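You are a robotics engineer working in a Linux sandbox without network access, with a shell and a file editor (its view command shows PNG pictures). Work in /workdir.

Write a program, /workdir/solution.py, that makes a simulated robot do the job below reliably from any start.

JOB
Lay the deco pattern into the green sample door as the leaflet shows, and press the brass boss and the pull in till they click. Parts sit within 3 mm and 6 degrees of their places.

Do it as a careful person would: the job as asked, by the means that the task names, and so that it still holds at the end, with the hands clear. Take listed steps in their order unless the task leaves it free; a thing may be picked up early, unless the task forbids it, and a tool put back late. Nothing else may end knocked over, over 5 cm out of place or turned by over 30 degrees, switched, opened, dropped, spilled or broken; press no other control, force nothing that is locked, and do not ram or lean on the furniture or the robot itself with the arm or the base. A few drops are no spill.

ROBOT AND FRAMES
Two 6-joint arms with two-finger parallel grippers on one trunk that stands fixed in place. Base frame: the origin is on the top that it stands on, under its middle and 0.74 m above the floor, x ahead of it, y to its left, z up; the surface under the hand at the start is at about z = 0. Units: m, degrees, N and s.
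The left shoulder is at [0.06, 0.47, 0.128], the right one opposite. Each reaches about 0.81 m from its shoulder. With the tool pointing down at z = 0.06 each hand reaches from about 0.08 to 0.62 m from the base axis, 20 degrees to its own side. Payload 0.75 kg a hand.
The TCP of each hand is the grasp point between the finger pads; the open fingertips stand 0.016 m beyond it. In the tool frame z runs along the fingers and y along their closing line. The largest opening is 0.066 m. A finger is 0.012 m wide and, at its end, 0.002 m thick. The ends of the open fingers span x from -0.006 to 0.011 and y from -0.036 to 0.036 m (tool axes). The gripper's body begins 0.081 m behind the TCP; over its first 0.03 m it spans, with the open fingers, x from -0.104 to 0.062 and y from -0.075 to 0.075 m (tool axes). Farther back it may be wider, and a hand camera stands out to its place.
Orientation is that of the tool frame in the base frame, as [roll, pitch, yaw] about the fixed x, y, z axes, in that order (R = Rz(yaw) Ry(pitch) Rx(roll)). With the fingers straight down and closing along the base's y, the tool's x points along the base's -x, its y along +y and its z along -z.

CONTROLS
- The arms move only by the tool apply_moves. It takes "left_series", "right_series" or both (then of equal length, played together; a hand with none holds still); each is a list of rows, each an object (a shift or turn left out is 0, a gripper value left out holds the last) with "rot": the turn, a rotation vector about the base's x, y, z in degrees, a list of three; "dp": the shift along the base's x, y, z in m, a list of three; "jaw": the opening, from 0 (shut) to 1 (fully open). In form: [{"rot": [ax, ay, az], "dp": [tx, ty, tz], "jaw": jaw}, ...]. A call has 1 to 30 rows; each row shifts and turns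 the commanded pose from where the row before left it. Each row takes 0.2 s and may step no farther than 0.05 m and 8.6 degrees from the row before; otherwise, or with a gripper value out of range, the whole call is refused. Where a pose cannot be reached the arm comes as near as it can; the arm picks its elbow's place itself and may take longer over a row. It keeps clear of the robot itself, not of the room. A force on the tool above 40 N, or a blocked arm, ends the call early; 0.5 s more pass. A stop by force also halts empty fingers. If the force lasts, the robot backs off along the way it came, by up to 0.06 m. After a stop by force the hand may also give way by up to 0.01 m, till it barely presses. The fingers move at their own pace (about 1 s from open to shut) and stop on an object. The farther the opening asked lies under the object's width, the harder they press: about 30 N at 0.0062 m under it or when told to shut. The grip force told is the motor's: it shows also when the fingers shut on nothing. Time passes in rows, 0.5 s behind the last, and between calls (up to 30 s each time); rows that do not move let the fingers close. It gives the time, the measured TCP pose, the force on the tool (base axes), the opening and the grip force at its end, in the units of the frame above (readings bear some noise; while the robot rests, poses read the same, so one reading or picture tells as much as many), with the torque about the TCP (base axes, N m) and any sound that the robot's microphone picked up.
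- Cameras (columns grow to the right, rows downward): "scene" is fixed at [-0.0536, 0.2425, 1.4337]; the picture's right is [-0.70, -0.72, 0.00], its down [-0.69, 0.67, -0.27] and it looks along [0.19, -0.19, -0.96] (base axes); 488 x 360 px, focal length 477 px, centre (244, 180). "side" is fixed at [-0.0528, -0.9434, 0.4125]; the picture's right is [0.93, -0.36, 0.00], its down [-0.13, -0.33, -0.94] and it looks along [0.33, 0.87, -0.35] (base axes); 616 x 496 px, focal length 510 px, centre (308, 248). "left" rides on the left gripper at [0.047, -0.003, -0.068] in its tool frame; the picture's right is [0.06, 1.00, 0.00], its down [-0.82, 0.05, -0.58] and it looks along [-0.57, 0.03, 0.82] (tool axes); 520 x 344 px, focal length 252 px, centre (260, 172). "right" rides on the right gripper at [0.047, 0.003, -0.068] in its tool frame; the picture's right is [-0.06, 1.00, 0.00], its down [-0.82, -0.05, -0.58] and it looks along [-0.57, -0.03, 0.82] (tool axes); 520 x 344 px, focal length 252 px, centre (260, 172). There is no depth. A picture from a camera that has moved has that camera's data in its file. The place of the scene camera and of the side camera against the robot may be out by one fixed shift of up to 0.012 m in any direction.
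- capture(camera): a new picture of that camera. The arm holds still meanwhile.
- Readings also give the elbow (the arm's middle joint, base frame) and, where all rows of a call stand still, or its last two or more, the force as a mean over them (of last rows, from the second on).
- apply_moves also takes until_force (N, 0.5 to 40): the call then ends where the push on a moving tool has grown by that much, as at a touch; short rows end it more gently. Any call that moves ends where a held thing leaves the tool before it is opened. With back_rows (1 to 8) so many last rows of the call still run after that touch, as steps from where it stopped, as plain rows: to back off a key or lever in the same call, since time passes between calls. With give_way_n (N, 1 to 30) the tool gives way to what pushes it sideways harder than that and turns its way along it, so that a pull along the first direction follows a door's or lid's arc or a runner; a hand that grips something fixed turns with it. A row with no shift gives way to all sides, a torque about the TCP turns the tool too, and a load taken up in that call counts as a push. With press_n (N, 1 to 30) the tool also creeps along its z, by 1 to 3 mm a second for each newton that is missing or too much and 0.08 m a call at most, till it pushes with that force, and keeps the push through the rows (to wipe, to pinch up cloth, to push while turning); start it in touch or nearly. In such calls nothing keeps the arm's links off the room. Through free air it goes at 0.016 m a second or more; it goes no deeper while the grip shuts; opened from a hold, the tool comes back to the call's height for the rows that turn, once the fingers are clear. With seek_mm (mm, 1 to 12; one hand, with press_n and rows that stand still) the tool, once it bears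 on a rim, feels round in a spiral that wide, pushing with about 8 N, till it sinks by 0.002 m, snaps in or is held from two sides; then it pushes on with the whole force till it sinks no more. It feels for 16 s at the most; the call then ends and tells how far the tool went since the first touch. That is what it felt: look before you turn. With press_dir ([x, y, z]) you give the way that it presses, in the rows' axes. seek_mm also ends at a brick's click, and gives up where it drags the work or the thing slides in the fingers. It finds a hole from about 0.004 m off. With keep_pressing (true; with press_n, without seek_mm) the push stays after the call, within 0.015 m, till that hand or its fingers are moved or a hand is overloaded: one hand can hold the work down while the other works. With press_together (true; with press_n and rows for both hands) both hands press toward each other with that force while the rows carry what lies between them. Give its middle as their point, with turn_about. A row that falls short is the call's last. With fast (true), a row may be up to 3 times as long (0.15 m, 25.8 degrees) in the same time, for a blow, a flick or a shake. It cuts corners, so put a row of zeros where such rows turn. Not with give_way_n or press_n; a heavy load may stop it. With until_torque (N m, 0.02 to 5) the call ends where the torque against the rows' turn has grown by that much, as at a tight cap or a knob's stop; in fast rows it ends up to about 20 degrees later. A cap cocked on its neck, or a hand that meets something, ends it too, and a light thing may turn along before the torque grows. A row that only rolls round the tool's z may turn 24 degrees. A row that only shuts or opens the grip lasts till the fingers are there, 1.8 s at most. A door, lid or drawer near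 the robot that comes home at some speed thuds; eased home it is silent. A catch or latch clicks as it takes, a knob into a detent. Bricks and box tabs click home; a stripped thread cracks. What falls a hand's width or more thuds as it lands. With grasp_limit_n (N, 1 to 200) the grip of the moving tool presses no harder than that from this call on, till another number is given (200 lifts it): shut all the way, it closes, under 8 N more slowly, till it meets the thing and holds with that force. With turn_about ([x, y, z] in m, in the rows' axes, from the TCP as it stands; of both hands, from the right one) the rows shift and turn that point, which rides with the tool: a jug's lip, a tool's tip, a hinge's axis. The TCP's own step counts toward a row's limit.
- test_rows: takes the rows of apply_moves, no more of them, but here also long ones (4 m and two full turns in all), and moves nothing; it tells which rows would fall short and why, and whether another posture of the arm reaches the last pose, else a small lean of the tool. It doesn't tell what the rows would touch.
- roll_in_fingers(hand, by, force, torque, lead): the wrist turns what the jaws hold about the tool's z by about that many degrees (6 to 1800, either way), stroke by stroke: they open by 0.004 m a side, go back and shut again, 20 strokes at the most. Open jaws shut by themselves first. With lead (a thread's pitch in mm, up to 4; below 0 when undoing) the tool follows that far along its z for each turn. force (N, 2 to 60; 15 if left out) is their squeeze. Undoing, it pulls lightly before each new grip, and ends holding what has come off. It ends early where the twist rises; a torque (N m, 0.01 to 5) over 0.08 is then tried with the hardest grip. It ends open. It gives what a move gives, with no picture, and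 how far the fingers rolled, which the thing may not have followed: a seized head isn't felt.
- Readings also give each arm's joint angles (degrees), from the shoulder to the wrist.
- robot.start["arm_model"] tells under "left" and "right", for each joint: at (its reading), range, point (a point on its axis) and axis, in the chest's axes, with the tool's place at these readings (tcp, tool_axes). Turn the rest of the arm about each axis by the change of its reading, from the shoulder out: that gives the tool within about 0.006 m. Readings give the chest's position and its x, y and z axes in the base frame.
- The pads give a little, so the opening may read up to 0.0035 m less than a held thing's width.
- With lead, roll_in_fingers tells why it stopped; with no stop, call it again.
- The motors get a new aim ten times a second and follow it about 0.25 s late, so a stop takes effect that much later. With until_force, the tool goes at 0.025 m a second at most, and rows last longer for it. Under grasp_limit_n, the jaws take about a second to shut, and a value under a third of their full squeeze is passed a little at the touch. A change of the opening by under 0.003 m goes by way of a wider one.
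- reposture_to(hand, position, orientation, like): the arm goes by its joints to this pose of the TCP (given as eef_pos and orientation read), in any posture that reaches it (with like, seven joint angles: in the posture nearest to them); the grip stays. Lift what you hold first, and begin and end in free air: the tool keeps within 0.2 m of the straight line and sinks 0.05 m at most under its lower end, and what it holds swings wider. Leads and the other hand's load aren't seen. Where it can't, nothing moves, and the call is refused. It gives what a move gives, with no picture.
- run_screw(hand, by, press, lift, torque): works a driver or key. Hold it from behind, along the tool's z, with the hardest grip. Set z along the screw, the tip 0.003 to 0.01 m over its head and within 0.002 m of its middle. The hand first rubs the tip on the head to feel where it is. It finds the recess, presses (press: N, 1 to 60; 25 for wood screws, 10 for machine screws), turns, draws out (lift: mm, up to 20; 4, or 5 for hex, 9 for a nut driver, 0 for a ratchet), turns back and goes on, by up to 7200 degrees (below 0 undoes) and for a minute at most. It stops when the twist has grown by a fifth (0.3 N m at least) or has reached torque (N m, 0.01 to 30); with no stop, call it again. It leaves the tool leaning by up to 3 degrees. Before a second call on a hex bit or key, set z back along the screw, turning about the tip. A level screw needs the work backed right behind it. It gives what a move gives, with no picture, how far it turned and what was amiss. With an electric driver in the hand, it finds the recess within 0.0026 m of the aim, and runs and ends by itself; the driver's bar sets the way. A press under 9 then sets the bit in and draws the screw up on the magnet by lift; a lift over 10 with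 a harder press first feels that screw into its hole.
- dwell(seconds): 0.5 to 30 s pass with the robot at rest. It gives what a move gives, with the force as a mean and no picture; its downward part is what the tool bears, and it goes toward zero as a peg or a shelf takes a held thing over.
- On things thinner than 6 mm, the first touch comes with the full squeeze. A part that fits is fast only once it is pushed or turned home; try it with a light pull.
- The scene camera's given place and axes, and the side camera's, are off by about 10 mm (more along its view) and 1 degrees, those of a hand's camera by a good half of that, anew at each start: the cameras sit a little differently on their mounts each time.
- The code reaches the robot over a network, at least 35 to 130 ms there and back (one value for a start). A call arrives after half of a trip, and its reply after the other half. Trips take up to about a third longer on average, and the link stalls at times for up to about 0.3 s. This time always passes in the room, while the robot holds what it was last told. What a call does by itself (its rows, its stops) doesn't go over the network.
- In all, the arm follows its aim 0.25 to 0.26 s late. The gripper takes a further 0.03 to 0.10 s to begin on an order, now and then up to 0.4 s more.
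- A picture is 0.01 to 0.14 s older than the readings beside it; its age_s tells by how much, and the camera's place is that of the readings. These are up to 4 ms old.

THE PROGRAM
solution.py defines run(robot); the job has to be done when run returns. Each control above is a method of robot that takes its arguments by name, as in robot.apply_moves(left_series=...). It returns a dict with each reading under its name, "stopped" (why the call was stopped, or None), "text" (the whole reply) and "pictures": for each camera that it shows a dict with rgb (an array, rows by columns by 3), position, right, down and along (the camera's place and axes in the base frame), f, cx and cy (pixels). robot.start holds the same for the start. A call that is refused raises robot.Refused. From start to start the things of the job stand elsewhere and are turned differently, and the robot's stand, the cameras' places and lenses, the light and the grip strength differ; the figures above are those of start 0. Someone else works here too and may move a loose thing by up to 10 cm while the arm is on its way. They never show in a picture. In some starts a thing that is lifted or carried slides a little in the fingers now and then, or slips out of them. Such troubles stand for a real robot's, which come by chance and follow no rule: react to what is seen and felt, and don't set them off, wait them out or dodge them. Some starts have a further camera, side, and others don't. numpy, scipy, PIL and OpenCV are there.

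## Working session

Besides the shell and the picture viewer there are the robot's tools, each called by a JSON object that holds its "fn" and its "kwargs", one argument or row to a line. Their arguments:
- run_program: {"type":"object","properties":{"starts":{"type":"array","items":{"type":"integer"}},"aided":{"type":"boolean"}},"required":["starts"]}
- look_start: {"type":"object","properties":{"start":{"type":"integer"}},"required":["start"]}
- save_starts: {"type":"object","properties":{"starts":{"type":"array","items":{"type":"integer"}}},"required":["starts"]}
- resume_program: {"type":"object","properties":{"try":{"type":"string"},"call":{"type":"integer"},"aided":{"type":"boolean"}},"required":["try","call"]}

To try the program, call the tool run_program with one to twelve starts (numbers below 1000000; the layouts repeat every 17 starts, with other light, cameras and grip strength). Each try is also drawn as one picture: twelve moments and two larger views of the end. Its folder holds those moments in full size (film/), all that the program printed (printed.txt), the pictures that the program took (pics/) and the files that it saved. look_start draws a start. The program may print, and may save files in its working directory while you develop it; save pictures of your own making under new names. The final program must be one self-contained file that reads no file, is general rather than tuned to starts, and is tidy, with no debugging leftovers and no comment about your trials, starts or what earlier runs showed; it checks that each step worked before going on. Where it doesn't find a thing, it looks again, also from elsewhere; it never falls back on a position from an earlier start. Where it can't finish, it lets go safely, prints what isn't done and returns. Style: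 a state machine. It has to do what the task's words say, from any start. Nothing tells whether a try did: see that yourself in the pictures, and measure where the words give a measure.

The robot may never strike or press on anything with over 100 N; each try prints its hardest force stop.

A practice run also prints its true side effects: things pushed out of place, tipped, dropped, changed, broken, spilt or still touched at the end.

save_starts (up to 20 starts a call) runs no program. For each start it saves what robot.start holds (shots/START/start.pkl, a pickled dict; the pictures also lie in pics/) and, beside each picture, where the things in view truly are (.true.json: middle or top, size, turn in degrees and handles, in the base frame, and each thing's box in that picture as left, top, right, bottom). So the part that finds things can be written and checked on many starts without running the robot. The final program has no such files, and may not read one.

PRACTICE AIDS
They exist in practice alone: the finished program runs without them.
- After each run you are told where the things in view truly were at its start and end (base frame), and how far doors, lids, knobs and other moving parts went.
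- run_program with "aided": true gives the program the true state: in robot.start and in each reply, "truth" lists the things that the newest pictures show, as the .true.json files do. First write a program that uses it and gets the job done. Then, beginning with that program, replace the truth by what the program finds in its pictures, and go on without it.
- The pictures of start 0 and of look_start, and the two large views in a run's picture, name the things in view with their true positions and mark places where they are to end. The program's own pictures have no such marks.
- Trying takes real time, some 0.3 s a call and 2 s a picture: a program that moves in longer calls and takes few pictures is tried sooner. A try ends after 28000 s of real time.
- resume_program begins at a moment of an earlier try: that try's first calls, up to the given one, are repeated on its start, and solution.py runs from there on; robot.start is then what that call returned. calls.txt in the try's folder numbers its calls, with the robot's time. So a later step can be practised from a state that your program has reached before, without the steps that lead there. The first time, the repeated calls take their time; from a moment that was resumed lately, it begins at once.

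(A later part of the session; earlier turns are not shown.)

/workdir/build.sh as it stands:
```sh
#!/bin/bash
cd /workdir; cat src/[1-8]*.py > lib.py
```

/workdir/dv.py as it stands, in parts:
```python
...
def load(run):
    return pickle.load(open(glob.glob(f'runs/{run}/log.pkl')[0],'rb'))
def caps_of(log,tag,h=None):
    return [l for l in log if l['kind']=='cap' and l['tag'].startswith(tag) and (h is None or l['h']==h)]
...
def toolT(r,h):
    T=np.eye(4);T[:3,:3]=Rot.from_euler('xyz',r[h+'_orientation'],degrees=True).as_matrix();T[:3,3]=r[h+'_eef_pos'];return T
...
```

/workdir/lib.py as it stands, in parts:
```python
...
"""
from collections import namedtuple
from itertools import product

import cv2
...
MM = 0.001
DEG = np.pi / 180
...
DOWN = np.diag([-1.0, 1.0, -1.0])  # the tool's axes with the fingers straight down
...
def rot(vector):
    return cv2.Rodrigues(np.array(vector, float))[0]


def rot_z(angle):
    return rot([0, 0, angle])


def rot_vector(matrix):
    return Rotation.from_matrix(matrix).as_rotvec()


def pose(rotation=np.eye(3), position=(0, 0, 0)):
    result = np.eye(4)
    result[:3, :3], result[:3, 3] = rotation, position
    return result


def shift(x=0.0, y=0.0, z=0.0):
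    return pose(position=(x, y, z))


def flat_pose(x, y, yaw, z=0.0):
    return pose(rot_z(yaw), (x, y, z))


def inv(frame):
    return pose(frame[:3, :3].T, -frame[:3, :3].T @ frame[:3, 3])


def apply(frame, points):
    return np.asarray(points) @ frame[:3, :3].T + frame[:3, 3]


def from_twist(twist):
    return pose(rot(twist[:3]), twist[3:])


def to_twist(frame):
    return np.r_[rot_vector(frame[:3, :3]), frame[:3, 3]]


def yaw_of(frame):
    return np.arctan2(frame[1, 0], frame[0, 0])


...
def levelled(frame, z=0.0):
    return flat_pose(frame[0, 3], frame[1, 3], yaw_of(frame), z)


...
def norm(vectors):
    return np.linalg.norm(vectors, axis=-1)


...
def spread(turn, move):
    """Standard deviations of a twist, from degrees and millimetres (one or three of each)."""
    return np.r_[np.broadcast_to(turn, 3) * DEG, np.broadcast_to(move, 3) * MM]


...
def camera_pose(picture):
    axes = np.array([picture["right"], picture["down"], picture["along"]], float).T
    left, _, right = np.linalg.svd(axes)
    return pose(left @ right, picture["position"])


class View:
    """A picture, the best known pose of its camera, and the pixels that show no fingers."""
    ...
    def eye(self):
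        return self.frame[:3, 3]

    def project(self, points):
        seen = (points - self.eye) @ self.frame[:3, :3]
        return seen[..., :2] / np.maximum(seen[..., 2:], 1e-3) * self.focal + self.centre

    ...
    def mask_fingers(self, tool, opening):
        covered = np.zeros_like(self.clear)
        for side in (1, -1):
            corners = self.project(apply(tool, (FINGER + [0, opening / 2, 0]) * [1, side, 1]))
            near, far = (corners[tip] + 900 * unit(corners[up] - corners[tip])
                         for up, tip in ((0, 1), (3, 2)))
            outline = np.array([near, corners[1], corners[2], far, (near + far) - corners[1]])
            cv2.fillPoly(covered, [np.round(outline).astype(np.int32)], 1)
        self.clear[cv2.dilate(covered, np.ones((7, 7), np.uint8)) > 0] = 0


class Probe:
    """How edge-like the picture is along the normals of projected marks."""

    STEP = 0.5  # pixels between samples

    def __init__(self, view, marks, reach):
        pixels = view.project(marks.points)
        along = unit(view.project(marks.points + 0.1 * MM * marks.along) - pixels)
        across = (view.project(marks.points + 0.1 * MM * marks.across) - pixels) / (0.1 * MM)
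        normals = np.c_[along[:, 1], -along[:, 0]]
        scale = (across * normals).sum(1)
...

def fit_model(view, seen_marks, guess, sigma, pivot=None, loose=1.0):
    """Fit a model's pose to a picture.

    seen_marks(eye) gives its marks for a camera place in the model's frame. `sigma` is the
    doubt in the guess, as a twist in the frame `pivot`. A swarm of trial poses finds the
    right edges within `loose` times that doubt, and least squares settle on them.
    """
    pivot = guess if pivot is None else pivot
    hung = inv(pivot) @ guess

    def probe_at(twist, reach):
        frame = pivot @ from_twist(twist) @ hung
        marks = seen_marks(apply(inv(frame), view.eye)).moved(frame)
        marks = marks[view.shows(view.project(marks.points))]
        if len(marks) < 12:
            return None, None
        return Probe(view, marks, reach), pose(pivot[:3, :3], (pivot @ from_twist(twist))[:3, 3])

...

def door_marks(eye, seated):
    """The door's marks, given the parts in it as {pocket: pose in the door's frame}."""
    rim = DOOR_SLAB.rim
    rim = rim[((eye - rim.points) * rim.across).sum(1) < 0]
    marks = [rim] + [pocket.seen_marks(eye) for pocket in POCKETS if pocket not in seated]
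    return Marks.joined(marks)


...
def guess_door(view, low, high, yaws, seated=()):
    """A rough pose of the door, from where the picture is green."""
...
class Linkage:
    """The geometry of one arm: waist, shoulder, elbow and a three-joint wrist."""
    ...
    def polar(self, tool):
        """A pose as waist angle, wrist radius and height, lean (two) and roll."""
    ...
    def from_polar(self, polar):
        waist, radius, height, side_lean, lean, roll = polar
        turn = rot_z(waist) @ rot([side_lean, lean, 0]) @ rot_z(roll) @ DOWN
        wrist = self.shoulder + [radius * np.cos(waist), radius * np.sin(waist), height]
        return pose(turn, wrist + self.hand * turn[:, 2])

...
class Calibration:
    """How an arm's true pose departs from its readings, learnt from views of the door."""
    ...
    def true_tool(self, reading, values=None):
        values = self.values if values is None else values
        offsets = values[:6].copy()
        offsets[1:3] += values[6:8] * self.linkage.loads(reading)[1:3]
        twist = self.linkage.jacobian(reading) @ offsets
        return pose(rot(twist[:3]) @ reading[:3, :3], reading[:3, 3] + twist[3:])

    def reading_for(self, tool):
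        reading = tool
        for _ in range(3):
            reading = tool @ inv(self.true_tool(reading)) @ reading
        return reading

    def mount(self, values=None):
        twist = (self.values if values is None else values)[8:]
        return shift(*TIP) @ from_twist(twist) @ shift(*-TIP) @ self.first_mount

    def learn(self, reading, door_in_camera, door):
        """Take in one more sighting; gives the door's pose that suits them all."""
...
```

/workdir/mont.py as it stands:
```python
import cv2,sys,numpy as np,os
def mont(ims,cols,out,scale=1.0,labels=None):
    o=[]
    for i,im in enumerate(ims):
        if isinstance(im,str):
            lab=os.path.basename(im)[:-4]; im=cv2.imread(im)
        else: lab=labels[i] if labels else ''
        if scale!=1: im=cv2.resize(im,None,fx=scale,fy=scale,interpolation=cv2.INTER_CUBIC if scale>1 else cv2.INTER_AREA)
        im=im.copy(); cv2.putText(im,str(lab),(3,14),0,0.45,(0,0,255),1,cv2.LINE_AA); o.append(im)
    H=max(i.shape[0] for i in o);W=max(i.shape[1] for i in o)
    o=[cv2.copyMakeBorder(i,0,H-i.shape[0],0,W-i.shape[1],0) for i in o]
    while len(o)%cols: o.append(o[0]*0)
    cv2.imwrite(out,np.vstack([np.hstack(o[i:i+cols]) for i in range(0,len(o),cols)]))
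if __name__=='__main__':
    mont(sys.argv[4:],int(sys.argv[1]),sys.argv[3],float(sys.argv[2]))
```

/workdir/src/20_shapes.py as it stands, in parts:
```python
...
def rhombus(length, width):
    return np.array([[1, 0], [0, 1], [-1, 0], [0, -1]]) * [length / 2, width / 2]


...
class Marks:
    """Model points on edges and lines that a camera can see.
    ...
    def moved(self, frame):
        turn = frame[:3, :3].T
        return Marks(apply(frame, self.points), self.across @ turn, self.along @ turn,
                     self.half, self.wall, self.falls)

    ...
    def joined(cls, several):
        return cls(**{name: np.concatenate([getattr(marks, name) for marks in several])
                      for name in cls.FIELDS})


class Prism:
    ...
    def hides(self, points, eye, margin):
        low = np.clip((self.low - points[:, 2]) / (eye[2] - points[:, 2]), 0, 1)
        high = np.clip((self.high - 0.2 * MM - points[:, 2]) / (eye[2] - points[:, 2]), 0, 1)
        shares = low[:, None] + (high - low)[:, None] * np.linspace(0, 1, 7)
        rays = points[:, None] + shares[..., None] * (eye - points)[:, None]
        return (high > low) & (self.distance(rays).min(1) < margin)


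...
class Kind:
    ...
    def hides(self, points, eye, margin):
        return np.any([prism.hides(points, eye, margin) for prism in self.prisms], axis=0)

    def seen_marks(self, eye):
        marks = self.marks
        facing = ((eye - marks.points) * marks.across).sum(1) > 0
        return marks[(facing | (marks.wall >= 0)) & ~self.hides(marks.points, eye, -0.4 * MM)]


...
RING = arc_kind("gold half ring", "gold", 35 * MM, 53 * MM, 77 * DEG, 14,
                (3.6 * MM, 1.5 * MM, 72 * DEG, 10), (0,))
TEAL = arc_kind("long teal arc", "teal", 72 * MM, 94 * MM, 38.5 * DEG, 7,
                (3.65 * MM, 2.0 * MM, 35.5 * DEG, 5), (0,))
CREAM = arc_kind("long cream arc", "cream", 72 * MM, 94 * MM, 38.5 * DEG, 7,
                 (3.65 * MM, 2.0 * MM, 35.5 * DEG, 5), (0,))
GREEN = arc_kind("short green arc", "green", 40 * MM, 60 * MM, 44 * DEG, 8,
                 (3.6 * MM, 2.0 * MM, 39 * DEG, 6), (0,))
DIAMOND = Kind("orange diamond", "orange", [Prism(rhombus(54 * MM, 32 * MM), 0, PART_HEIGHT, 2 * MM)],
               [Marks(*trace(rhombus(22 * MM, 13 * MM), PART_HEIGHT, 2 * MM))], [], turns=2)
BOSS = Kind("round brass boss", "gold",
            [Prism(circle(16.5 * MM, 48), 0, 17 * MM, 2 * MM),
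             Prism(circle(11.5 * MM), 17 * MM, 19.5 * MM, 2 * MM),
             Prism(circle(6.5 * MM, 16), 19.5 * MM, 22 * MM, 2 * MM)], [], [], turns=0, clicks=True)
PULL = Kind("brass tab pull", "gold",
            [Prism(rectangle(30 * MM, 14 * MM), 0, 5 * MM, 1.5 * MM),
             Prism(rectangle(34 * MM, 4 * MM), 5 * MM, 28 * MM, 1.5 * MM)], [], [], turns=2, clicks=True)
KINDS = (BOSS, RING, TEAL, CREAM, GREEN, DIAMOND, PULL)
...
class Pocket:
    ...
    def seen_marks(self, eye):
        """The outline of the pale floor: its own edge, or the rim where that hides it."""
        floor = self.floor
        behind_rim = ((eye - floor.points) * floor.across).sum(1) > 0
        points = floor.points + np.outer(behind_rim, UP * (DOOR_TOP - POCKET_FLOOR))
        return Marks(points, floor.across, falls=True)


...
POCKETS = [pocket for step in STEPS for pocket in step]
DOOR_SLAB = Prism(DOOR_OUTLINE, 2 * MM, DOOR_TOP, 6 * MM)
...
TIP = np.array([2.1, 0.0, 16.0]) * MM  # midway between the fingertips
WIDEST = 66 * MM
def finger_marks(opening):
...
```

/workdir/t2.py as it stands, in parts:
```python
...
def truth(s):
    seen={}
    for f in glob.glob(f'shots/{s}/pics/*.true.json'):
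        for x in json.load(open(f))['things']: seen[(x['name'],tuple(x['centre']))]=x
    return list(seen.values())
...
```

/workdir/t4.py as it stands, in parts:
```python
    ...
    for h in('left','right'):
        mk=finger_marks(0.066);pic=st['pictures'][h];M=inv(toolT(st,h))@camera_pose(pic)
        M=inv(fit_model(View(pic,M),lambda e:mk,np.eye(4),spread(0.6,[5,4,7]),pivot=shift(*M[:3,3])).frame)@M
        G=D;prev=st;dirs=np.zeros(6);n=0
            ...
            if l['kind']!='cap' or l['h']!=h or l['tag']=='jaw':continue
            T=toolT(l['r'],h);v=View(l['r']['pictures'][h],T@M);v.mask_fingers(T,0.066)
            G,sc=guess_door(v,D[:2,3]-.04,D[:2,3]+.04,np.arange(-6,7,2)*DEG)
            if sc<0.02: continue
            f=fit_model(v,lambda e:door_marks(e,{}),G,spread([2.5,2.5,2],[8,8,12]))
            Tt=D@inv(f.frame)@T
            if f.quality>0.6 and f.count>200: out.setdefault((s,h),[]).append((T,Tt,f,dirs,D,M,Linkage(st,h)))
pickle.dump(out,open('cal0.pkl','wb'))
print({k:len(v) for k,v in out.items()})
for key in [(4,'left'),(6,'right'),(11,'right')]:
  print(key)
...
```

View /workdir/start0/pics/000_scene.png

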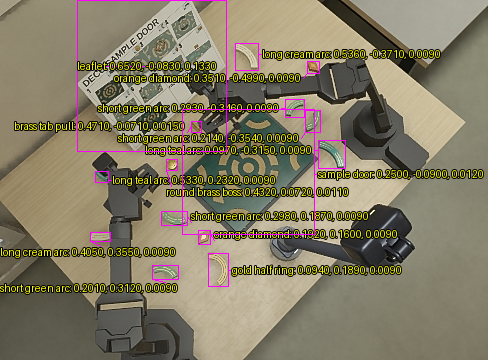

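View /workdir/start0/pics/000_side.png

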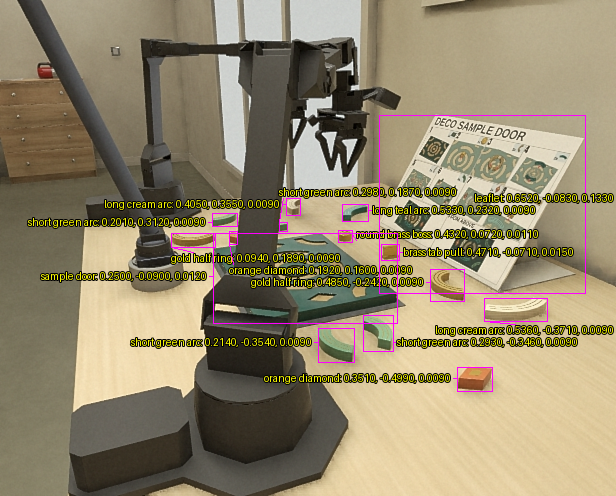

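```bash
cd /workdir && python - <<'E'
import re
s=open('src/30_vision.py').read()
s=s.replace('''def fit_model(view, seen_marks, guess, sigma, pivot=None, loose=1.0):
    """Fit a model's pose to a picture.

    seen_marks(eye) gives its marks for a camera place in the model's frame. `sigma` is the
    doubt in the guess, as a twist in the frame `pivot`. A swarm of trial poses finds the
    right edges within `loose` times that doubt, and least squares settle on them.
    """''','''def fit_model(view, model, guess, sigma, pivot=None, loose=1.0):
    """Fit the pose of a model (its marks) to a picture.

    `sigma` is the doubt in the guess, as a twist in the frame `pivot`. A swarm of trial poses
    finds the right edges within `loose` times that doubt, and least squares settle on them.
    """''')
s=s.replace('''        frame = pivot @ from_twist(twist) @ hung
        marks = seen_marks(apply(inv(frame), view.eye)).moved(frame)
''','''        marks = model.moved(pivot @ from_twist(twist) @ hung)
''')
i=s.index('def door_marks')
s=s[:i]+'''def fit_part(view, kind, guess, sigma, pivot=None, loose=1.0):
    return fit_model(view, kind.seen_marks(apply(inv(guess), view.eye)), guess, sigma, pivot, loose)


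def door_marks(eye, seated):
    """The door's marks, given the parts in it as {pocket: pose in the door's frame}."""
    rim = DOOR_SLAB.rim
    marks = [rim[((eye - rim.points) * rim.across).sum(1) < 0]]
    marks += [pocket.seen_marks(eye) for pocket in POCKETS if pocket not in seated]
    for pocket, frame in seated.items():
        own = pocket.kind.seen_marks(apply(inv(frame), eye))
        marks.append(own[own.points[:, 2] > 5 * MM].moved(frame))
    owners = np.repeat([None] * (len(marks) - len(seated)) + list(seated), [len(m) for m in marks])
    marks = Marks.joined(marks)
    hidden = np.zeros(len(marks), bool)
    for pocket, frame in seated.items():
        hidden |= (owners != pocket) & pocket.kind.hides(
            apply(inv(frame), marks.points), apply(inv(frame), eye), 1.5 * MM)
    return marks[~hidden]
'''
s=s.replace('''        self.clear[cv2.dilate(covered, np.ones((7, 7), np.uint8)) > 0] = 0
''','''        self.clear[cv2.dilate(covered, np.ones((7, 7), np.uint8)) > 0] = 0

    def without(self, kind, frame):
        """The same view, with a part masked out."""
        covered = np.zeros_like(self.clear)
        for prism in kind.prisms:
            for z in np.linspace(prism.low, prism.high, 12):
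                corners = self.project(apply(frame, np.insert(prism.outline, 2, z, axis=1)))
                cv2.fillPoly(covered, [np.round(corners).astype(np.int32)], 1)
        view = copy(self)
        view.clear = self.clear * (cv2.dilate(covered, np.ones((9, 9), np.uint8)) == 0)
        return view
''')
open('src/30_vision.py','w').write(s)
s=open('src/10_head.py').read()
s=s.replace("from collections import namedtuple\n","from collections import namedtuple\nfrom copy import copy\n")
open('src/10_head.py','w').write(s)
s=open('src/20_shapes.py').read()
s=s.replace("rhombus(22 * MM, 13 * MM)","rhombus(24.3 * MM, 14.4 * MM)").replace("72 * DEG, 10)","72 * DEG, 12)").replace("39 * DEG, 6)","40 * DEG, 8)")
open('src/20_shapes.py','w').write(s)
E
cat > src/50_hand.py <<'E'


# ---------------------------------------------------------------------------- hands

class Hand:
    """One arm with its gripper and camera. Its poses are true ones, in the common frame."""

    def __init__(self, robot, side):
        self.robot, self.side = robot, side
        self.sign = 1 if side == "left" else -1
        self.linkage = Linkage(robot.start, side)
        self.note(robot.start)
        picture = robot.start["pictures"][side]
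        self.calibration = Calibration(self.linkage, self.find_mount(picture))
        self.base = np.eye(4)  # where this arm's own base frame lies in the common one

    def note(self, reply):
        turn = Rotation.from_euler("xyz", reply[f"{self.side}_orientation"], degrees=True)
        self.reading = pose(turn.as_matrix(), reply[f"{self.side}_eef_pos"])
        self.opening = reply[f"{self.side}_grip_width"]
        self.force = np.array(reply[f"{self.side}_contact_force"])
        self.reply = reply

    def find_mount(self, picture):
        """The camera's pose on the tool, from where the fingers show in its picture."""
        given = inv(self.reading) @ camera_pose(picture)
        fit = fit_model(View(picture, given), finger_marks(self.opening), np.eye(4),
                        spread(0.6, [5, 4, 7]), pivot=shift(*given[:3, 3]))
        return inv(fit.frame) @ given

    @property
    def tool(self):
        return self.base @ self.calibration.true_tool(self.reading)

    def look(self):
        reply = self.robot.capture(camera=self.side)
        self.note(reply)
        tool = self.tool
        view = View(reply["pictures"][self.side], tool @ self.calibration.mount())
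        view.mask_fingers(tool, self.opening)
        return view

    def rows_through(self, goals, step=40 * MM):
        """Rows that lead through these poses, swinging about the waist between them."""
        poses = [self.reading]
        for goal in goals:
            start = self.linkage.polar(poses[-1])
            end = self.linkage.polar(self.calibration.reading_for(inv(self.base) @ goal))
            for count in range(1, 200):
                leg = [self.linkage.from_polar(polar) for polar in np.linspace(start, end, count + 1)]
                strides = np.array([stride(a, b) for a, b in zip(leg, leg[1:])])
                if norm(strides[:, :3]).max() < 8.4 * DEG and norm(strides[:, 3:]).max() < step:
                    break
            poses += leg[1:]
        return [row(stride(a, b)) for a, b in zip(poses, poses[1:])]

    def play(self, rows, **options):
        """Run rows; tells whether they ran to their end."""
        for first in range(0, len(rows), 30):
            self.note(self.robot.apply_moves(
                **{f"{self.side}_series": rows[first:first + 30]}, **options))
            if self.reply["stopped"]:
                return False
        return True

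    def move(self, *goals, opening=None, step=40 * MM, **options):
        rows = self.rows_through(goals, step)
        if opening is not None:
            rows[0]["jaw"] = min(opening / WIDEST, 1.0)
        return self.play(rows, **options)

    def grip(self, opening, **options):
        self.play([{"jaw": min(opening / WIDEST, 1.0)}], **options)

    def posture(self, waist, radius, height, lean=0, roll=0):
        """A pose from degrees and metres, mirrored for the right arm."""
        return self.base @ self.linkage.from_polar(
            [self.sign * waist * DEG, radius, height, 0, lean * DEG, self.sign * roll * DEG])


def stride(start, end):
    """The turn (base axes) and the shift from one pose to another."""
    return np.r_[rot_vector(end[:3, :3] @ start[:3, :3].T), end[:3, 3] - start[:3, 3]]


def row(twist):
    return {"rot": (twist[:3] / DEG).tolist(), "dp": twist[3:].tolist()}
E
mkdir -p dev && cat > dev/log.py <<'E'


# ---- dev logging
import pickle, os, time
class Logged:
    def __init__(s, robot):
        s.r = robot; s.start = robot.start; s.Refused = robot.Refused; s.log = []; s.tag = ''; s.out = open('notes.txt', 'w'); s.truth = robot.start.get('truth')
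    def __getattr__(s, name):
        def call(**kw):
            r = getattr(s.r, name)(**kw)
            s.log.append(dict(name=name, kw=kw, tag=s.tag, r=r))
            if name == 'capture': s.truth = r.get('truth')
            extra = [l for l in r['text'].split('\n') if not l.startswith(('left_', 'right_', 'chest', 'clock', 'left joints', 'right joints'))]
            if name != 'capture' and (extra or r.get('stopped')): s.say('   !', len(s.log), name, r.get('stopped'), extra)
            return r
        return call
    def say(s, *a): print(*a, file=s.out, flush=True)
    def save(s): pickle.dump((s.start, s.log), open('log.pkl', 'wb'))
np.set_printoptions(suppress=True, linewidth=200, precision=2)
def tw(T): return (to_twist(T) / spread(1, 1)).round(2)
START = int(os.getcwd().split('start')[-1]) if 'start' in os.getcwd() else -1
E
cat > dev/exp1.py <<'E'

NAME = {k.name: k for k in KINDS}
def true_frame(t):
    k = NAME[t['name']]; yaw = t['yaw'] * DEG + (np.pi / 2 if k is DIAMOND else 0)
    c = (k.outline.max(0) + k.outline.min(0)) / 2
    return flat_pose(*t['centre'][:2], yaw) @ shift(*-c)
def holds(k):
    out = []
    if hasattr(k, 'middle'):
        a = {RING: 16.5, TEAL: 11, CREAM: 11, GREEN: 5.5}[k] * DEG
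        for t, f in ((a, 0), (-a, np.pi)): out.append((-k.middle * np.sin(t), k.middle * (np.cos(t) - 1), t + f, 8 * MM))
    elif k is DIAMOND:
        a = np.arctan2(16, 27); out = [(0, 0, y, 8 * MM) for y in (a, -a, a + np.pi, np.pi - a)]
    elif k is BOSS: out = [(0, 0, y * DEG, 8 * MM) for y in range(0, 360, 30)]
    else: out = [(0, 0, y, 12 * MM) for y in (0, np.pi)]
    return [pose(rot_z(y) @ DOWN, (x, yy, z)) @ shift(*-TIP) for x, yy, y, z in out]
def calibrate(R, H, door):
    for p in [(-45, .26, .35, 15), (-72, .26, .35, 15), (-95, .26, .35, 15), (-60, .42, .2, 15), (-75, .45, .2, 0, -60), (-55, .53, .17, 0, -140), (-60, .53, .16, -10, 100)]:
        H.move(H.posture(*p), opening=WIDEST); v = H.look()
        G, sc = guess_door(v, door[:2, 3] - .05, door[:2, 3] + .05, yaw_of(door) + np.arange(-6, 7, 2) * DEG)
        if sc < 0.02: continue
        f = fit_model(v, door_marks(apply(inv(G), v.eye), {}), G, spread([2.5, 2.5, 2], [8, 8, 12]))
        R.say('cal', p, round(f.quality, 2), f.count)
        if f.quality > .75 and f.count > 200: door = H.calibration.learn(H.reading, inv(v.frame) @ f.frame, door)
    return door
def see_door(H, v, door, seated, near):
    return fit_model(v, door_marks(apply(inv(door), v.eye), seated), door, spread(.7, 2.5), pivot=shift(*near))
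def steps(R, H, door):
    for x, y, yaw in ((0, 0, 0), (.08, -.1 * H.sign, 1.2)):
        yaw = yaw - H.sign * 1
        T = door @ pose(rot_z(yaw) @ DOWN, (x, y, .06)); H.move(shift(z=.03) @ T); H.move(T); H.move(T)
        D = door
        def measure(tag):
            nonlocal D
            v = H.look(); f = see_door(H, v, D, {}, H.tool[:3, 3]); D = f.frame
            true = door @ inv(D) @ H.tool
            R.say(tag, 'read', (stride(T, H.tool) / spread(1, 1)), 'true', stride(T, true) / spread(1, 1), round(f.quality, 2), np.delete(H.reply[H.side + '_joint angles'], 2), H.force)
        measure('first      ')
        for ax in (3, 4, 5, 2):
            for d in (1, 1, 1, .5, -.5, -1, -1, -1, -1, -1, .5, .5, .5, .5):
                t = np.zeros(6); t[ax] = d * (MM if ax > 2 else DEG * .5); H.play([row(t)]); measure(f'ax{ax} {d:+.1f}   ')
        for rep in range(6):
            dirn = np.array([1 * DEG, 1 * DEG, 1 * DEG, 4 * MM, 4 * MM, 4 * MM]) * (1 if rep % 2 else -1)
            H.play([row(dirn * 2), row(dirn * 0), row(-dirn * 2)]); measure('kick       ')
            amp = [0] + [a for a in (1.5, -1.3, 1.1, -.9, .7, -.5, .3, -.15)] + [0]
            H.play([row(dirn * (b - a)) for a, b in zip(amp, amp[1:])]); measure('dither     ')
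        H.move(shift(z=.06) @ T)
def run(robot):
    R = Logged(robot)
    try: body(R)
    finally: R.save()
def body(R):
    hands = [Hand(R, s) for s in ('left', 'right')]
    for H in hands: H.move(H.posture(25, .22, .33))
    pic = R.capture(camera='scene')['pictures']['scene']; truth = [t for t in R.truth if t['name'] in NAME]
    door0, sc = guess_door(View(pic, camera_pose(pic)), (0.05, -.3), (.5, .3), np.arange(-10, 11, 2) * DEG)
    seated = {}; used = set()
    for H in hands:
        R.tag = 'cal'; door = calibrate(R, H, door0)
        TD = flat_pose(round(door[0, 3] / .05) * .05, round((door[1, 3] - .01) / .05) * .05 + .01, 0)
        H.base = TD @ inv(door); door = TD
        if START == 6:
            R.tag = 'steps'; steps(R, H, door)
        else:
            done = set()
            for pocket in POCKETS:
                k = pocket.kind; S = H.linkage.shoulder[:2]
                if pocket in seated or k in done or norm((door @ pocket.seat)[:2, 3] - S) > .56: continue
                c = [t for t in truth if t['name'] == k.name and id(t) not in used and .2 < norm(t['centre'][:2] - S) < .55 and t['centre'][0] < .53 and norm(np.array(t['centre'][:2])) > .2]
                if not c: continue
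                used.add(id(c[0])); done.add(k)
                place(R, H, door, pocket, true_frame(c[0]), seated)
        H.move(H.posture(25, .22, .33), opening=WIDEST)
def place(R, H, door, pocket, G, seated):
    k = pocket.kind; R.say('=====', H.side, pocket.name)
    roll = lambda T: abs(H.linkage.polar(T)[5])
    R.tag = 'find ' + k.name
    H.move(shift(z=.08) @ min([G @ h for h in holds(k)], key=roll), opening=WIDEST); v = H.look()
    c = shift(*(k.outline.max(0) + k.outline.min(0)) / 2)
    f = max([fit_part(v, k, G @ c @ flat_pose(0, 0, a) @ inv(c), spread([.3, .3, 3], [5, 5, 1])) for a in (0, np.pi)], key=lambda f: f.quality)
    R.say('found', round(f.quality, 2))
    if f.quality < .4 and k is not PULL: return
    G = levelled(f.frame) if k is not BOSS else flat_pose(*f.frame[:2, 3], 0)
    seats = [door @ pocket.seat @ flat_pose(0, 0, a) for a in ((0, np.pi) if k.turns == 2 else (0,))]
    hold, seat = min([(h, s) for h in holds(k) for s in seats], key=lambda hs: max(roll(G @ hs[0]), roll(hs[1] @ hs[0])))
    if k is PULL:
        R.tag = 'pullview'
        for yaw, lean in ((0, 0), (0, 25), (0, -25), (90, 0), (90, 25), (45, 20)):
            for fl in (0, 180):
                T = G @ pose(rot_z((yaw + fl) * DEG) @ rot([0, -lean * DEG, 0]) @ DOWN, (0, 0, .03)) @ shift(z=-.025)
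                if roll(T) < 100 * DEG: H.move(shift(z=.03) @ T, T); H.look(); H.move(shift(z=.03) @ T); break
    R.tag = 'near ' + k.name
    H.move(shift(z=.08) @ G @ hold, shift(z=.028) @ G @ hold); v = H.look()
    f = fit_part(v, k, G, spread([.5, .5, 1.5], [2, 2, 1.5]));
    if k is not BOSS: G = f.frame
    else: G = pose(f.frame[:3, :3] @ rot_z(-yaw_of(f.frame)), f.frame[:3, 3])
    H.move(G @ hold, step=.015); R.tag = 'down ' + k.name; v = H.look(); R.say('down', tw(inv(G @ hold) @ H.tool))
    H.move(G @ hold); v = H.look(); f = fit_part(v, k, G, spread([.5, .5, 1], [1.5, 1.5, 1.5])); held = inv(H.tool) @ f.frame
    R.say('down2', tw(inv(G @ hold) @ H.tool), 'seen', tw(hold @ held), round(f.quality, 2))
    H.grip(0); R.tag = 'shut ' + k.name; H.look(); R.say('shut', H.opening, H.reply[H.side + '_grasp_force'])
    H.move(shift(z=.07) @ H.tool); R.tag = 'lifted ' + k.name
    held = shift(y=-(held @ hold)[1, 3]) @ held
    def see_held(v):
        nonlocal held
        f = fit_part(v, k, H.tool @ held, spread([.5, 1, 1.5], [1.5, 1, 1]), pivot=H.tool @ shift(*TIP)); held = inv(H.tool) @ f.frame; return f
    f = see_held(H.look()); R.say('held', tw(hold @ held), round(f.quality, 2), f.count, f.sigma / spread(1, 1))
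    D = door
    def observe(tag):
        nonlocal D
        R.tag = tag + ' ' + k.name; v = H.look(); f = see_held(v); fd = see_door(H, v.without(k, f.frame), D, seated, H.tool[:3, 3]); D = fd.frame
        rel = inv(D @ inv(door) @ seat) @ f.frame
        R.say(tag, tw(rel), 'held', tw(hold @ held), round(f.quality, 2), round(fd.quality, 2), fd.count, 'F', H.force, H.opening); return rel
    aim = lambda z: D @ inv(door) @ seat @ shift(z=z) @ inv(held)
    H.move(aim(.08), aim(.03)); observe('hover')
    H.move(aim(.009), step=.015); observe('low')
    for i in range(4):
        H.move(aim(.008)); rel = observe('servo')
        if norm(rel[:2, 3]) < .3 * MM and (k is BOSS or abs(yaw_of(rel)) < .3 * DEG): break
    for i in range(7):
        H.play([row(np.array([0, 0, 0, 0, 0, -2 * MM]))]); rel = observe('lower')
        if rel[2, 3] < .5 * MM: break
    if k.clicks:
        for n in (5, 12, 20, 28):
            H.play([{}] * 5, press_n=n); observe(f'press{n}')
            if 'click' in H.reply['text']: break
    width = H.opening
    H.grip(width + 10 * MM); R.tag = 'open ' + k.name; H.look()
    H.move(shift(z=.04) @ H.tool); R.tag = 'left ' + k.name; H.grip(WIDEST); v = H.look()
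    fd = see_door(H, v.without(k, D @ inv(door) @ seat), D, seated, H.tool[:3, 3]); f = fit_part(v, k, fd.frame @ inv(door) @ seat, spread(1.5, [1.5, 1.5, 2]))
    R.say('after', tw(inv(fd.frame @ inv(door) @ seat) @ f.frame), round(f.quality, 2), round(fd.quality, 2), [(t['centre'], t['yaw']) for t in R.truth if t['name'] == k.name and norm(t['centre'][:2] - seat[:2, 3]) < .03], seat[:2, 3] * 1000)
    seated[pocket] = inv(fd.frame) @ f.frame
    H.move(shift(z=.05) @ H.tool)
E
cat > mk.sh <<'E'
#!/bin/bash
cd /workdir; ./build.sh; cat lib.py dev/log.py $1 > solution.py; python -c "import solution"
E
chmod +x mk.sh; ./mk.sh dev/exp1.py
cat > fake.py <<'E'
# crude offline stand-in to catch crashes
import pickle,numpy as np,sys,os,importlib
from dv import *
from t2 import truth
class Fake:
    class Refused(Exception): pass
    def __init__(s,n):
        s.start=pickle.load(open(f'/workdir/shots/{n}/start.pkl','rb')); s.r=dict(s.start); s.r['truth']=[{**t,'centre':np.array(t['centre'])} for t in truth(n)]; s.r['text']='';s.r['stopped']=None; s.n=0
    def apply_moves(s,left_series=None,right_series=None,**kw):
        s.r=dict(s.r);s.n+=1
        for h,rows in(('left',left_series),('right',right_series)):
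            if not rows: continue
            assert len(rows)<=30
            T=toolT(s.r,h)
            for r in rows:
                assert np.linalg.norm(r.get('dp',0))<=.05 and np.linalg.norm(r.get('rot',0))<=8.6
                T[:3,:3]=Rot.from_rotvec(r.get('rot',[0,0,0]),degrees=True).as_matrix()@T[:3,:3];T[:3,3]+=r.get('dp',0)
                if 'jaw' in r: assert 0<=r['jaw']<=1; s.r[h+'_grip_width']=max(r['jaw']*.066,.02)
            s.r[h+'_eef_pos']=T[:3,3];s.r[h+'_orientation']=Rot.from_matrix(T[:3,:3]).as_euler('xyz',degrees=True)
        return s.r
    def capture(s,camera): return s.r
if __name__=='__main__':
    f=Fake(int(sys.argv[1])); os.makedirs(f'/tmp/fake_start{sys.argv[1]}',exist_ok=True); os.chdir(f'/tmp/fake_start{sys.argv[1]}'); sys.path.insert(0,'/workdir')
    import solution; solution.Logged.save=lambda s:0; solution.run(f); print('calls',f.n)
E
sed -i 's/if f.quality < .4 and k is not PULL/if f.quality < QMIN and k is not PULL/; 1a QMIN = 0 if "fake" in os.getcwd() else .4' dev/exp1.py; ./mk.sh dev/exp1.py; time python fake.py 4; time python fake.py 6; tail -3 /tmp/fake_start4/notes.txt; grep -c pull /tmp/fake_start4/notes.txt
```

```text
calls 238
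calls 307
after [ 0.46 -0.02  0.36 -0.4  -0.78 -0.08] 0.12 0.15 [] [413. -89.]
   ! 448 apply_moves None ['']
   ! 449 apply_moves None ['']
1
real	0m18.819s
user	0m35.458s
sys	0m0.084s

real	0m25.159s
user	0m47.302s
sys	0m0.080s
```

{"fn": "run_program", "kwargs": {
  "starts": [4,6,0],
  "aided": true
}}

```text
start 4: the program crashed; ended at 6 s after 5 calls; force stops 0; side effects: none; picture: runs/006_start4/film.png
truly, at the start (base frame, m): gold half ring middle [0.058, 0.261, 0.009], turned 93.0 degrees; gold half ring middle [0.268, -0.442, 0.009], turned -19.0 degrees; long teal arc middle [0.319, -0.269, 0.009], turned -52.0 degrees; long teal arc middle [0.544, 0.379, 0.009], turned 100.0 degrees; long cream arc middle [0.331, 0.316, 0.009], turned 100.0 degrees; long cream arc middle [0.506, -0.084, 0.009], turned -60.0 degrees; short green arc middle [0.159, 0.31, 0.009], turned 78.0 degrees; short green arc middle [0.315, 0.475, 0.009], turned -42.0 degrees; short green arc middle [0.167, -0.285, 0.009], turned 123.0 degrees; short green arc middle [0.499, -0.239, 0.009], turned 102.0 degrees; orange diamond middle [0.466, 0.372, 0.009], turned 57.0 degrees; orange diamond middle [0.418, -0.287, 0.009], turned 41.0 degrees; round brass boss middle [0.403, 0.253, 0.011], turned -20.0 degrees; brass tab pull middle [0.513, -0.362, 0.015], turned 177.0 degrees; sample door middle [0.3, 0.01, 0.012], turned -90.0 degrees
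truly, at the end (base frame, m): gold half ring middle [0.058, 0.261, 0.009], turned 93.0 degrees; gold half ring middle [0.268, -0.442, 0.009], turned -19.0 degrees; long teal arc middle [0.319, -0.269, 0.009], turned -52.0 degrees; long teal arc middle [0.544, 0.379, 0.009], turned 100.0 degrees; long cream arc middle [0.331, 0.316, 0.009], turned 100.0 degrees; long cream arc middle [0.506, -0.084, 0.009], turned -60.0 degrees; short green arc middle [0.159, 0.31, 0.009], turned 78.0 degrees; short green arc middle [0.315, 0.475, 0.009], turned -42.0 degrees; short green arc middle [0.167, -0.285, 0.009], turned 123.0 degrees; short green arc middle [0.499, -0.239, 0.009], turned 102.0 degrees; orange diamond middle [0.466, 0.372, 0.009], turned 57.0 degrees; orange diamond middle [0.418, -0.287, 0.009], turned 41.0 degrees; round brass boss middle [0.403, 0.253, 0.011], turned -20.0 degrees; brass tab pull middle [0.513, -0.362, 0.015], turned 177.0 degrees; sample door middle [0.3, 0.01, 0.012], turned -90.0 degrees; right-hand model door middle [0.374, -0.94, 0.042], turned -90.0 degrees
Traceback (most recent call last):
  File "solution.py", line 870, in run
    try: body(R)
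         ~~~~^^^
  File "solution.py", line 879, in body
    R.tag = 'cal'; door = calibrate(R, H, door0)
                          ~~~~~~~~~^^^^^^^^^^^^^
  File "solution.py", line 839, in calibrate
    H.move(H.posture(*p), opening=WIDEST); v = H.look()
                                               ~~~~~~^^
  File "solution.py", line 748, in look
    self.note(reply)
    ~~~~~~~~~^^^^^^^
  File "solution.py", line 729, in note
    turn = Rotation.from_euler("xyz", reply[f"{self.side}_orientation"], degrees=True)
                                      ~~~~~^^^^^^^^^^^^^^^^^^^^^^^^^^^^
KeyError: 'left_orientation'

start 6: the program crashed; ended at 11 s after 5 calls; force stops 0; side effects: none; picture: runs/006_start6/film.png
truly, at the start (base frame, m): gold half ring middle [0.519, 0.132, 0.009], turned 57.0 degrees; gold half ring middle [0.506, -0.394, 0.009], turned 96.0 degrees; long teal arc middle [0.314, -0.358, 0.009], turned -64.0 degrees; long teal arc middle [0.417, 0.386, 0.009], turned -82.0 degrees; long cream arc middle [0.56, 0.274, 0.009], turned 127.0 degrees; long cream arc middle [0.381, -0.543, 0.009], turned 93.0 degrees; short green arc middle [0.274, 0.357, 0.009], turned 113.0 degrees; short green arc middle [0.096, 0.079, 0.009], turned -88.0 degrees; short green arc middle [0.516, -0.258, 0.009], turned -12.0 degrees; short green arc middle [0.187, -0.35, 0.009], turned 53.0 degrees; orange diamond middle [0.371, 0.176, 0.009], turned -87.0 degrees; orange diamond middle [0.226, -0.51, 0.009], turned 150.0 degrees; round brass boss middle [0.494, -0.145, 0.011], turned 104.0 degrees; brass tab pull middle [0.474, -0.091, 0.015], turned 10.0 degrees; sample door middle [0.3, -0.09, 0.012], turned -90.0 degrees; leaflet middle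 [0.685, -0.102, 0.133], turned -92.0 degrees
truly, at the end (base frame, m): gold half ring middle [0.519, 0.132, 0.009], turned 57.0 degrees; gold half ring middle [0.506, -0.394, 0.009], turned 96.0 degrees; long teal arc middle [0.314, -0.358, 0.009], turned -64.0 degrees; long teal arc middle [0.417, 0.386, 0.009], turned -82.0 degrees; long cream arc middle [0.56, 0.274, 0.009], turned 127.0 degrees; long cream arc middle [0.381, -0.543, 0.009], turned 93.0 degrees; short green arc middle [0.274, 0.357, 0.009], turned 113.0 degrees; short green arc middle [0.096, 0.079, 0.009], turned -88.0 degrees; short green arc middle [0.516, -0.258, 0.009], turned -12.0 degrees; short green arc middle [0.187, -0.35, 0.009], turned 53.0 degrees; orange diamond middle [0.371, 0.176, 0.009], turned -87.0 degrees; orange diamond middle [0.226, -0.51, 0.009], turned 150.0 degrees; round brass boss middle [0.494, -0.145, 0.011], turned 104.0 degrees; brass tab pull middle [0.474, -0.091, 0.015], turned 10.0 degrees
Traceback (most recent call last):
  File "solution.py", line 870, in run
    try: body(R)
         ~~~~^^^
  File "solution.py", line 879, in body
    R.tag = 'cal'; door = calibrate(R, H, door0)
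                          ~~~~~~~~~^^^^^^^^^^^^^
  File "solution.py", line 839, in calibrate
    H.move(H.posture(*p), opening=WIDEST); v = H.look()
                                               ~~~~~~^^
  File "solution.py", line 748, in look
    self.note(reply)
    ~~~~~~~~~^^^^^^^
  File "solution.py", line 729, in note
    turn = Rotation.from_euler("xyz", reply[f"{self.side}_orientation"], degrees=True)
                                      ~~~~~^^^^^^^^^^^^^^^^^^^^^^^^^^^^
KeyError: 'left_orientation'

start 0: the program crashed; ended at 10 s after 5 calls; force stops 0; side effects: none; picture: runs/006_start0/film.png
truly, at the start (base frame, m): gold half ring middle [0.094, 0.189, 0.009], turned 156.0 degrees; gold half ring middle [0.485, -0.242, 0.009], turned 73.0 degrees; long teal arc middle [0.097, -0.315, 0.009], turned 176.0 degrees; long teal arc middle [0.533, 0.232, 0.009], turned 34.0 degrees; long cream arc middle [0.405, 0.355, 0.009], turned 67.0 degrees; long cream arc middle [0.536, -0.371, 0.009], turned 173.0 degrees; short green arc middle [0.298, 0.187, 0.009], turned 29.0 degrees; short green arc middle [0.201, 0.312, 0.009], turned -152.0 degrees; short green arc middle [0.293, -0.346, 0.009], turned -94.0 degrees; short green arc middle [0.214, -0.354, 0.009], turned 103.0 degrees; orange diamond middle [0.192, 0.16, 0.009], turned -175.0 degrees; orange diamond middle [0.351, -0.499, 0.009], turned -90.0 degrees; round brass boss middle [0.432, 0.072, 0.011], turned -72.0 degrees; brass tab pull middle [0.471, -0.071, 0.015], turned -1.0 degrees; sample door middle [0.25, -0.09, 0.012], turned -90.0 degrees; leaflet middle [0.652, -0.083, 0.133], turned -88.0 degrees
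truly, at the end (base frame, m): gold half ring middle [0.094, 0.189, 0.009], turned 156.0 degrees; gold half ring middle [0.485, -0.242, 0.009], turned 73.0 degrees; long teal arc middle [0.097, -0.315, 0.009], turned 176.0 degrees; long teal arc middle [0.533, 0.232, 0.009], turned 34.0 degrees; long cream arc middle [0.405, 0.355, 0.009], turned 67.0 degrees; long cream arc middle [0.536, -0.371, 0.009], turned 173.0 degrees; short green arc middle [0.298, 0.187, 0.009], turned 29.0 degrees; short green arc middle [0.201, 0.312, 0.009], turned -152.0 degrees; short green arc middle [0.293, -0.346, 0.009], turned -94.0 degrees; short green arc middle [0.214, -0.354, 0.009], turned 103.0 degrees; orange diamond middle [0.192, 0.16, 0.009], turned -175.0 degrees; orange diamond middle [0.351, -0.499, 0.009], turned -90.0 degrees; round brass boss middle [0.432, 0.072, 0.011], turned -72.0 degrees; brass tab pull middle [0.471, -0.071, 0.015], turned -1.0 degrees
Traceback (most recent call last):
  File "solution.py", line 870, in run
    try: body(R)
         ~~~~^^^
  File "solution.py", line 879, in body
    R.tag = 'cal'; door = calibrate(R, H, door0)
                          ~~~~~~~~~^^^^^^^^^^^^^
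  File "solution.py", line 839, in calibrate
    H.move(H.posture(*p), opening=WIDEST); v = H.look()
                                               ~~~~~~^^
  File "solution.py", line 748, in look
    self.note(reply)
    ~~~~~~~~~^^^^^^^
  File "solution.py", line 729, in note
    turn = Rotation.from_euler("xyz", reply[f"{self.side}_orientation"], degrees=True)
                                      ~~~~~^^^^^^^^^^^^^^^^^^^^^^^^^^^^
KeyError: 'left_orientation'
```

```bash
cd /workdir && python - <<'E'
from dv import *
from lib import *
np.set_printoptions(suppress=True,linewidth=200,precision=6)
st,log=load('005_start4')
print(st['left_eef_pos'],st['left_orientation'],{k:v for k,v in st['pictures']['left'].items() if k!='rgb'})
M=inv(toolT(st,'left'))@camera_pose(st['pictures']['left'])
print(M)
for l in caps_of(log,'','left')[:22]:
    print(l['tag'],(to_twist(inv(toolT(l['r'],'left'))@camera_pose(l['r']['pictures']['left'])@inv(M))/spread(1,1)).round(2),l['r']['pictures']['left'].get('age_s'))
print(repr(l['r']['text']))
print(repr([l for l in log if l['kind']=='move'][-3]['r']['text']))
E
```

```text
[0.2918, 0.3509, 0.2681] [179.6, -0.6, 179.9] {'position': array([0.2482, 0.3473, 0.3356]), 'right': array([-0.0592,  0.9983,  0.0076]), 'down': array([0.8228, 0.0445, 0.5665]), 'along': array([ 0.5652,  0.0399, -0.824 ]), 'f': 251.9, 'cx': 260.0, 'cy': 172.0, 'age_s': 0.11}
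[[ 0.061053 -0.816777 -0.573714  0.044298]
 [ 0.998135  0.049942  0.035119 -0.003208]
 [-0.000032 -0.574788  0.818302 -0.067064]
 [ 0.        0.        0.        1.      ]]
survey [-0.08  0.04  0.08 -0.24 -0.51 -0.81] 0.12
survey [-0.12 -0.04  0.13  0.12  0.55 -0.2 ] 0.118
survey [-0.05  0.01  0.02  0.17  1.78 -0.29] 0.116
survey [-0.08 -0.02  0.07  0.57  1.76  0.22] 0.113
survey [ 0.    0.    0.07  1.48  2.33 -0.03] 0.122
door [ 0.02  0.04  0.03 -0.19  1.76  0.12] 0.118
door [-0.05  0.06  0.02  2.51  2.49  0.01] 0.122
door [0.12 0.01 0.06 4.03 0.55 0.07] 0.094
door [-0.08 -0.09 -0.03  0.66 -0.77  0.44] 0.125
part round brass boss [-0.16  0.16  0.2   0.41  0.92  0.28] 0.12
part round brass boss [-0.08 -0.08  0.07 -0.35  0.81  0.66] 0.12
part gold half ring [ 0.04  0.08 -0.    1.64  2.14  0.34] 0.092
part gold half ring [-0.06  0.05  0.    1.18  2.26  0.93] 0.124
part long cream arc [-0.09  0.05  0.05  0.88  2.59  0.4 ] 0.099
part long cream arc [-0.03 -0.02  0.08  0.8   2.23  1.07] 0.098
part short green arc [-0.05 -0.02 -0.04  0.31  1.82  0.56] 0.122
part short green arc [-0.06 -0.04  0.06 -0.17  1.78  0.91] 0.121
jaw [-0.1  -0.01  0.04 -0.4   0.53  0.26] 0.097
jaw [-0.08 -0.04  0.05 -0.54  0.53  0.11] 0.096
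jaw [-0.08 -0.05  0.05 -0.56  0.47  0.18] 0.105
jaw [-0.05 -0.    0.08 -0.37  0.42  0.25] 0.104
jaw [-0.05 -0.01  0.08 -0.38  0.42  0.25] 0.104
'taken'
"clock: 104.2\nleft_eef_pos: [0.2617, 0.5608, 0.2586]\nleft_orientation: [-179.9, 0.2, -155.3]\nleft_contact_force: [-0.4, 0.4, -1.2]\nleft_mean force: [0.67, -0.16, -0.09]\nleft_moment: [0.02, -0.04, 0.0]\nleft_grip_width: 0.066\nleft_grasp_force: 0.0\nleft_joint angles: [-24.3, -25.9, 0.0, 109.3, 0.1, 96.5, 0.3]\nleft_elbow: [-0.0111, 0.4379, 0.424]\nright_eef_pos: [0.3416, -0.3648, 0.1322]\nright_orientation: [-179.1, -0.3, -159.9]\nright_contact_force: [-3.0, -0.9, -1.2]\nright_mean force: [-2.69, -1.03, -1.32]\nright_moment: [0.03, -0.12, -0.01]\nright_grip_width: 0.017\nright_grasp_force: 0.1\nright_joint angles: [21.1, -7.6, 0.0, 117.3, -0.9, 70.7, 1.3]\nright_elbow: [0.0782, -0.4631, 0.433]\nright joints allow a turn about the tool's z of: [170.0, -170.0]\nchest position: [0.0001, -0.0001, 0.1279]\nchest axes: [[1.0, 0.0, 0.0], [0.0, 1.0, 0.0], [0.0, 0.0, 1.0]]"
```

```bash
cd /workdir && python - <<'E'
s=open('src/50_hand.py').read()
s=s.replace('''        self.calibration = Calibration(self.linkage, self.find_mount(picture))
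''','''        self.given_mount = inv(self.reading) @ camera_pose(picture)
        self.calibration = Calibration(self.linkage, self.find_mount(picture))
''')
s=s.replace('''        given = inv(self.reading) @ camera_pose(picture)
''','''        given = self.given_mount
''')
s=s.replace('''        reply = self.robot.capture(camera=self.side)
        self.note(reply)
        tool = self.tool
        view = View(reply["pictures"][self.side], tool @ self.calibration.mount())
''','''        picture = self.robot.capture(camera=self.side)["pictures"][self.side]
        self.reading = camera_pose(picture) @ inv(self.given_mount)
        tool = self.tool
        view = View(picture, tool @ self.calibration.mount())
''')
s=s.replace('''        return self.play(rows, **options)

    def grip''','''        return self.play(rows + [row(np.zeros(6))] * 2, **options)

    def grip''')
open('src/50_hand.py','w').write(s)
s=open('t4.py').read()
s=s.replace("lambda e:mk","mk").replace("M=inv(toolT(st,h))@camera_pose(pic)","M0=M=inv(toolT(st,h))@camera_pose(pic)").replace("T=toolT(l['r'],h);v=","T=camera_pose(l['r']['pictures'][h])@inv(M0);v=").replace("lambda e:door_marks(e,{})","door_marks(apply(inv(G),v.eye),{})").replace("f.quality>0.6","f.quality>0.75").replace("[(4,'left'),(6,'right'),(11,'right')]","[(4,'left')]")
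open('t4.py','w').write(s)
s=open('t5.py').read()
open('t5.py','w').write(s[:s.index('NAME=')])
E
./mk.sh dev/exp1.py; python t4.py; python t5.py; sed -i 's/def capture(s,camera): return s.r/def capture(s,camera):\n        p=dict(s.start["pictures"][camera])\n        if camera in("left","right"):\n            C=toolT(s.r,camera)@np.linalg.inv(toolT(s.start,camera))@camT(p);p.update(position=C[:3,3],right=C[:3,0],down=C[:3,1],along=C[:3,2])\n        return dict(pictures={camera:p},text="taken",stopped=None,truth=s.r["truth"])/' fake.py; OMP_NUM_THREADS=1 python fake.py 4
```

```text
{(1, 'left'): 5, (1, 'right'): 7, (4, 'left'): 7, (4, 'right'): 6, (6, 'left'): 5, (6, 'right'): 5, (11, 'left'): 5, (11, 'right'): 6}
(4, 'left')
495 [ 2.3 -1.4  1.   1.8  2.4  1.2] dq [-1.   0.3 -0.4  2.1  0.7 -1.8] [ 1  1 -1  0  1 -1] [ 2.2  2.8 -0.  -0.1]
983 [ 1.2 -2.   1.   4.5  1.5  1.4] dq [-0.5  0.4 -0.5  2.   0.7 -1.2] [ 1  1 -1  0  1 -1] [ 2.2  2.8 -0.  -0.1]
688 [ 1.7 -1.7  0.   1.6  1.4  1.2] dq [-0.8  0.3 -0.5  2.1  0.9 -1.4] [-1  1 -1  0 -1 -1] [ 5.1  2.8 -0.  -0.1]
341 [ 1.3 -1.8  0.1  1.1  0.9  1.2] dq [-0.8  0.3 -0.8  2.1  1.2 -1.3] [ 1  1 -1  1 -1 -1] [5.9 3.  0.1 0. ]
718 [ 1.8 -1.7  0.4 -0.4  1.3 -0.3] dq [-0.8  0.1 -0.1  2.4  0.5 -1.5] [-1  1 -1  1  1 -1] [ 7.3  2.9  0.1 -0.1]
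472 [ 1.2 -1.5  0.3  0.1 -0.3 -0.2] dq [-0.7  0.3 -0.6  2.1  0.6 -1.2] [ 1  1 -1  1 -1  1] [ 7.5  3.1 -0.1  0.1]
705 [ 2.3 -0.5 -0.2  0.   2.3  0.4] dq [-1.1  0.2 -0.4  2.4  0.8 -1.7] [-1  1 -1  1 -1 -1] [3.4 2.9 0.1 0. ]
(1, 'left') [-3.1 -5.6] 0.1 rms [0.1 0.1 0.  0.5 0.3 0.3] [ 1.7 -0.2 -0.1 -5.3  1.5  2.3 -0.  -0. ]
(1, 'right') [-2.9 -1.8] 0.1 rms [0.1 0.3 0.1 1.4 1.2 1.3] [ 0.7  0.3 -0.  -2.3  0.9  1.4  0.  -0. ]
(4, 'left') [0.  1.1] -0.1 rms [0.1 0.1 0.  0.4 0.3 0.4] [-0.8  0.  -0.1  2.3  0.5 -1.3  0.  -0. ]
(4, 'right') [ 1.7 -1.9] -0.2 rms [0.1 0.1 0.  0.6 0.6 0.3] [ 0.2 -0.3  0.1 -0.7 -0.3 -0.8  0.  -0. ]
(6, 'left') [0.1 4.8] -0.5 rms [0.2 0.3 0.1 1.  0.9 0.5] [-2.   0.3 -0.1  6.8 -0.3 -0.4  0.   0. ]
(6, 'right') [5.4 2.9] -0.2 rms [0.  0.1 0.  0.8 0.8 0.2] [-1.1 -0.5 -0.   3.6 -1.4  2.2  0.  -0. ]
(11, 'left') [-3.6  0.4] 0.4 rms [0.1 0.1 0.  0.6 1.4 0.5] [ 0.3 -0.2 -0.  -0.8  1.1  1.4  0.  -0. ]
(11, 'right') [5.8 1.2] 0.2 rms [0.1 0.2 0.  0.5 0.6 0.7] [-0.3 -0.1  0.5  0.8 -2.1  2.7 -0.   0. ]
calls 240
```

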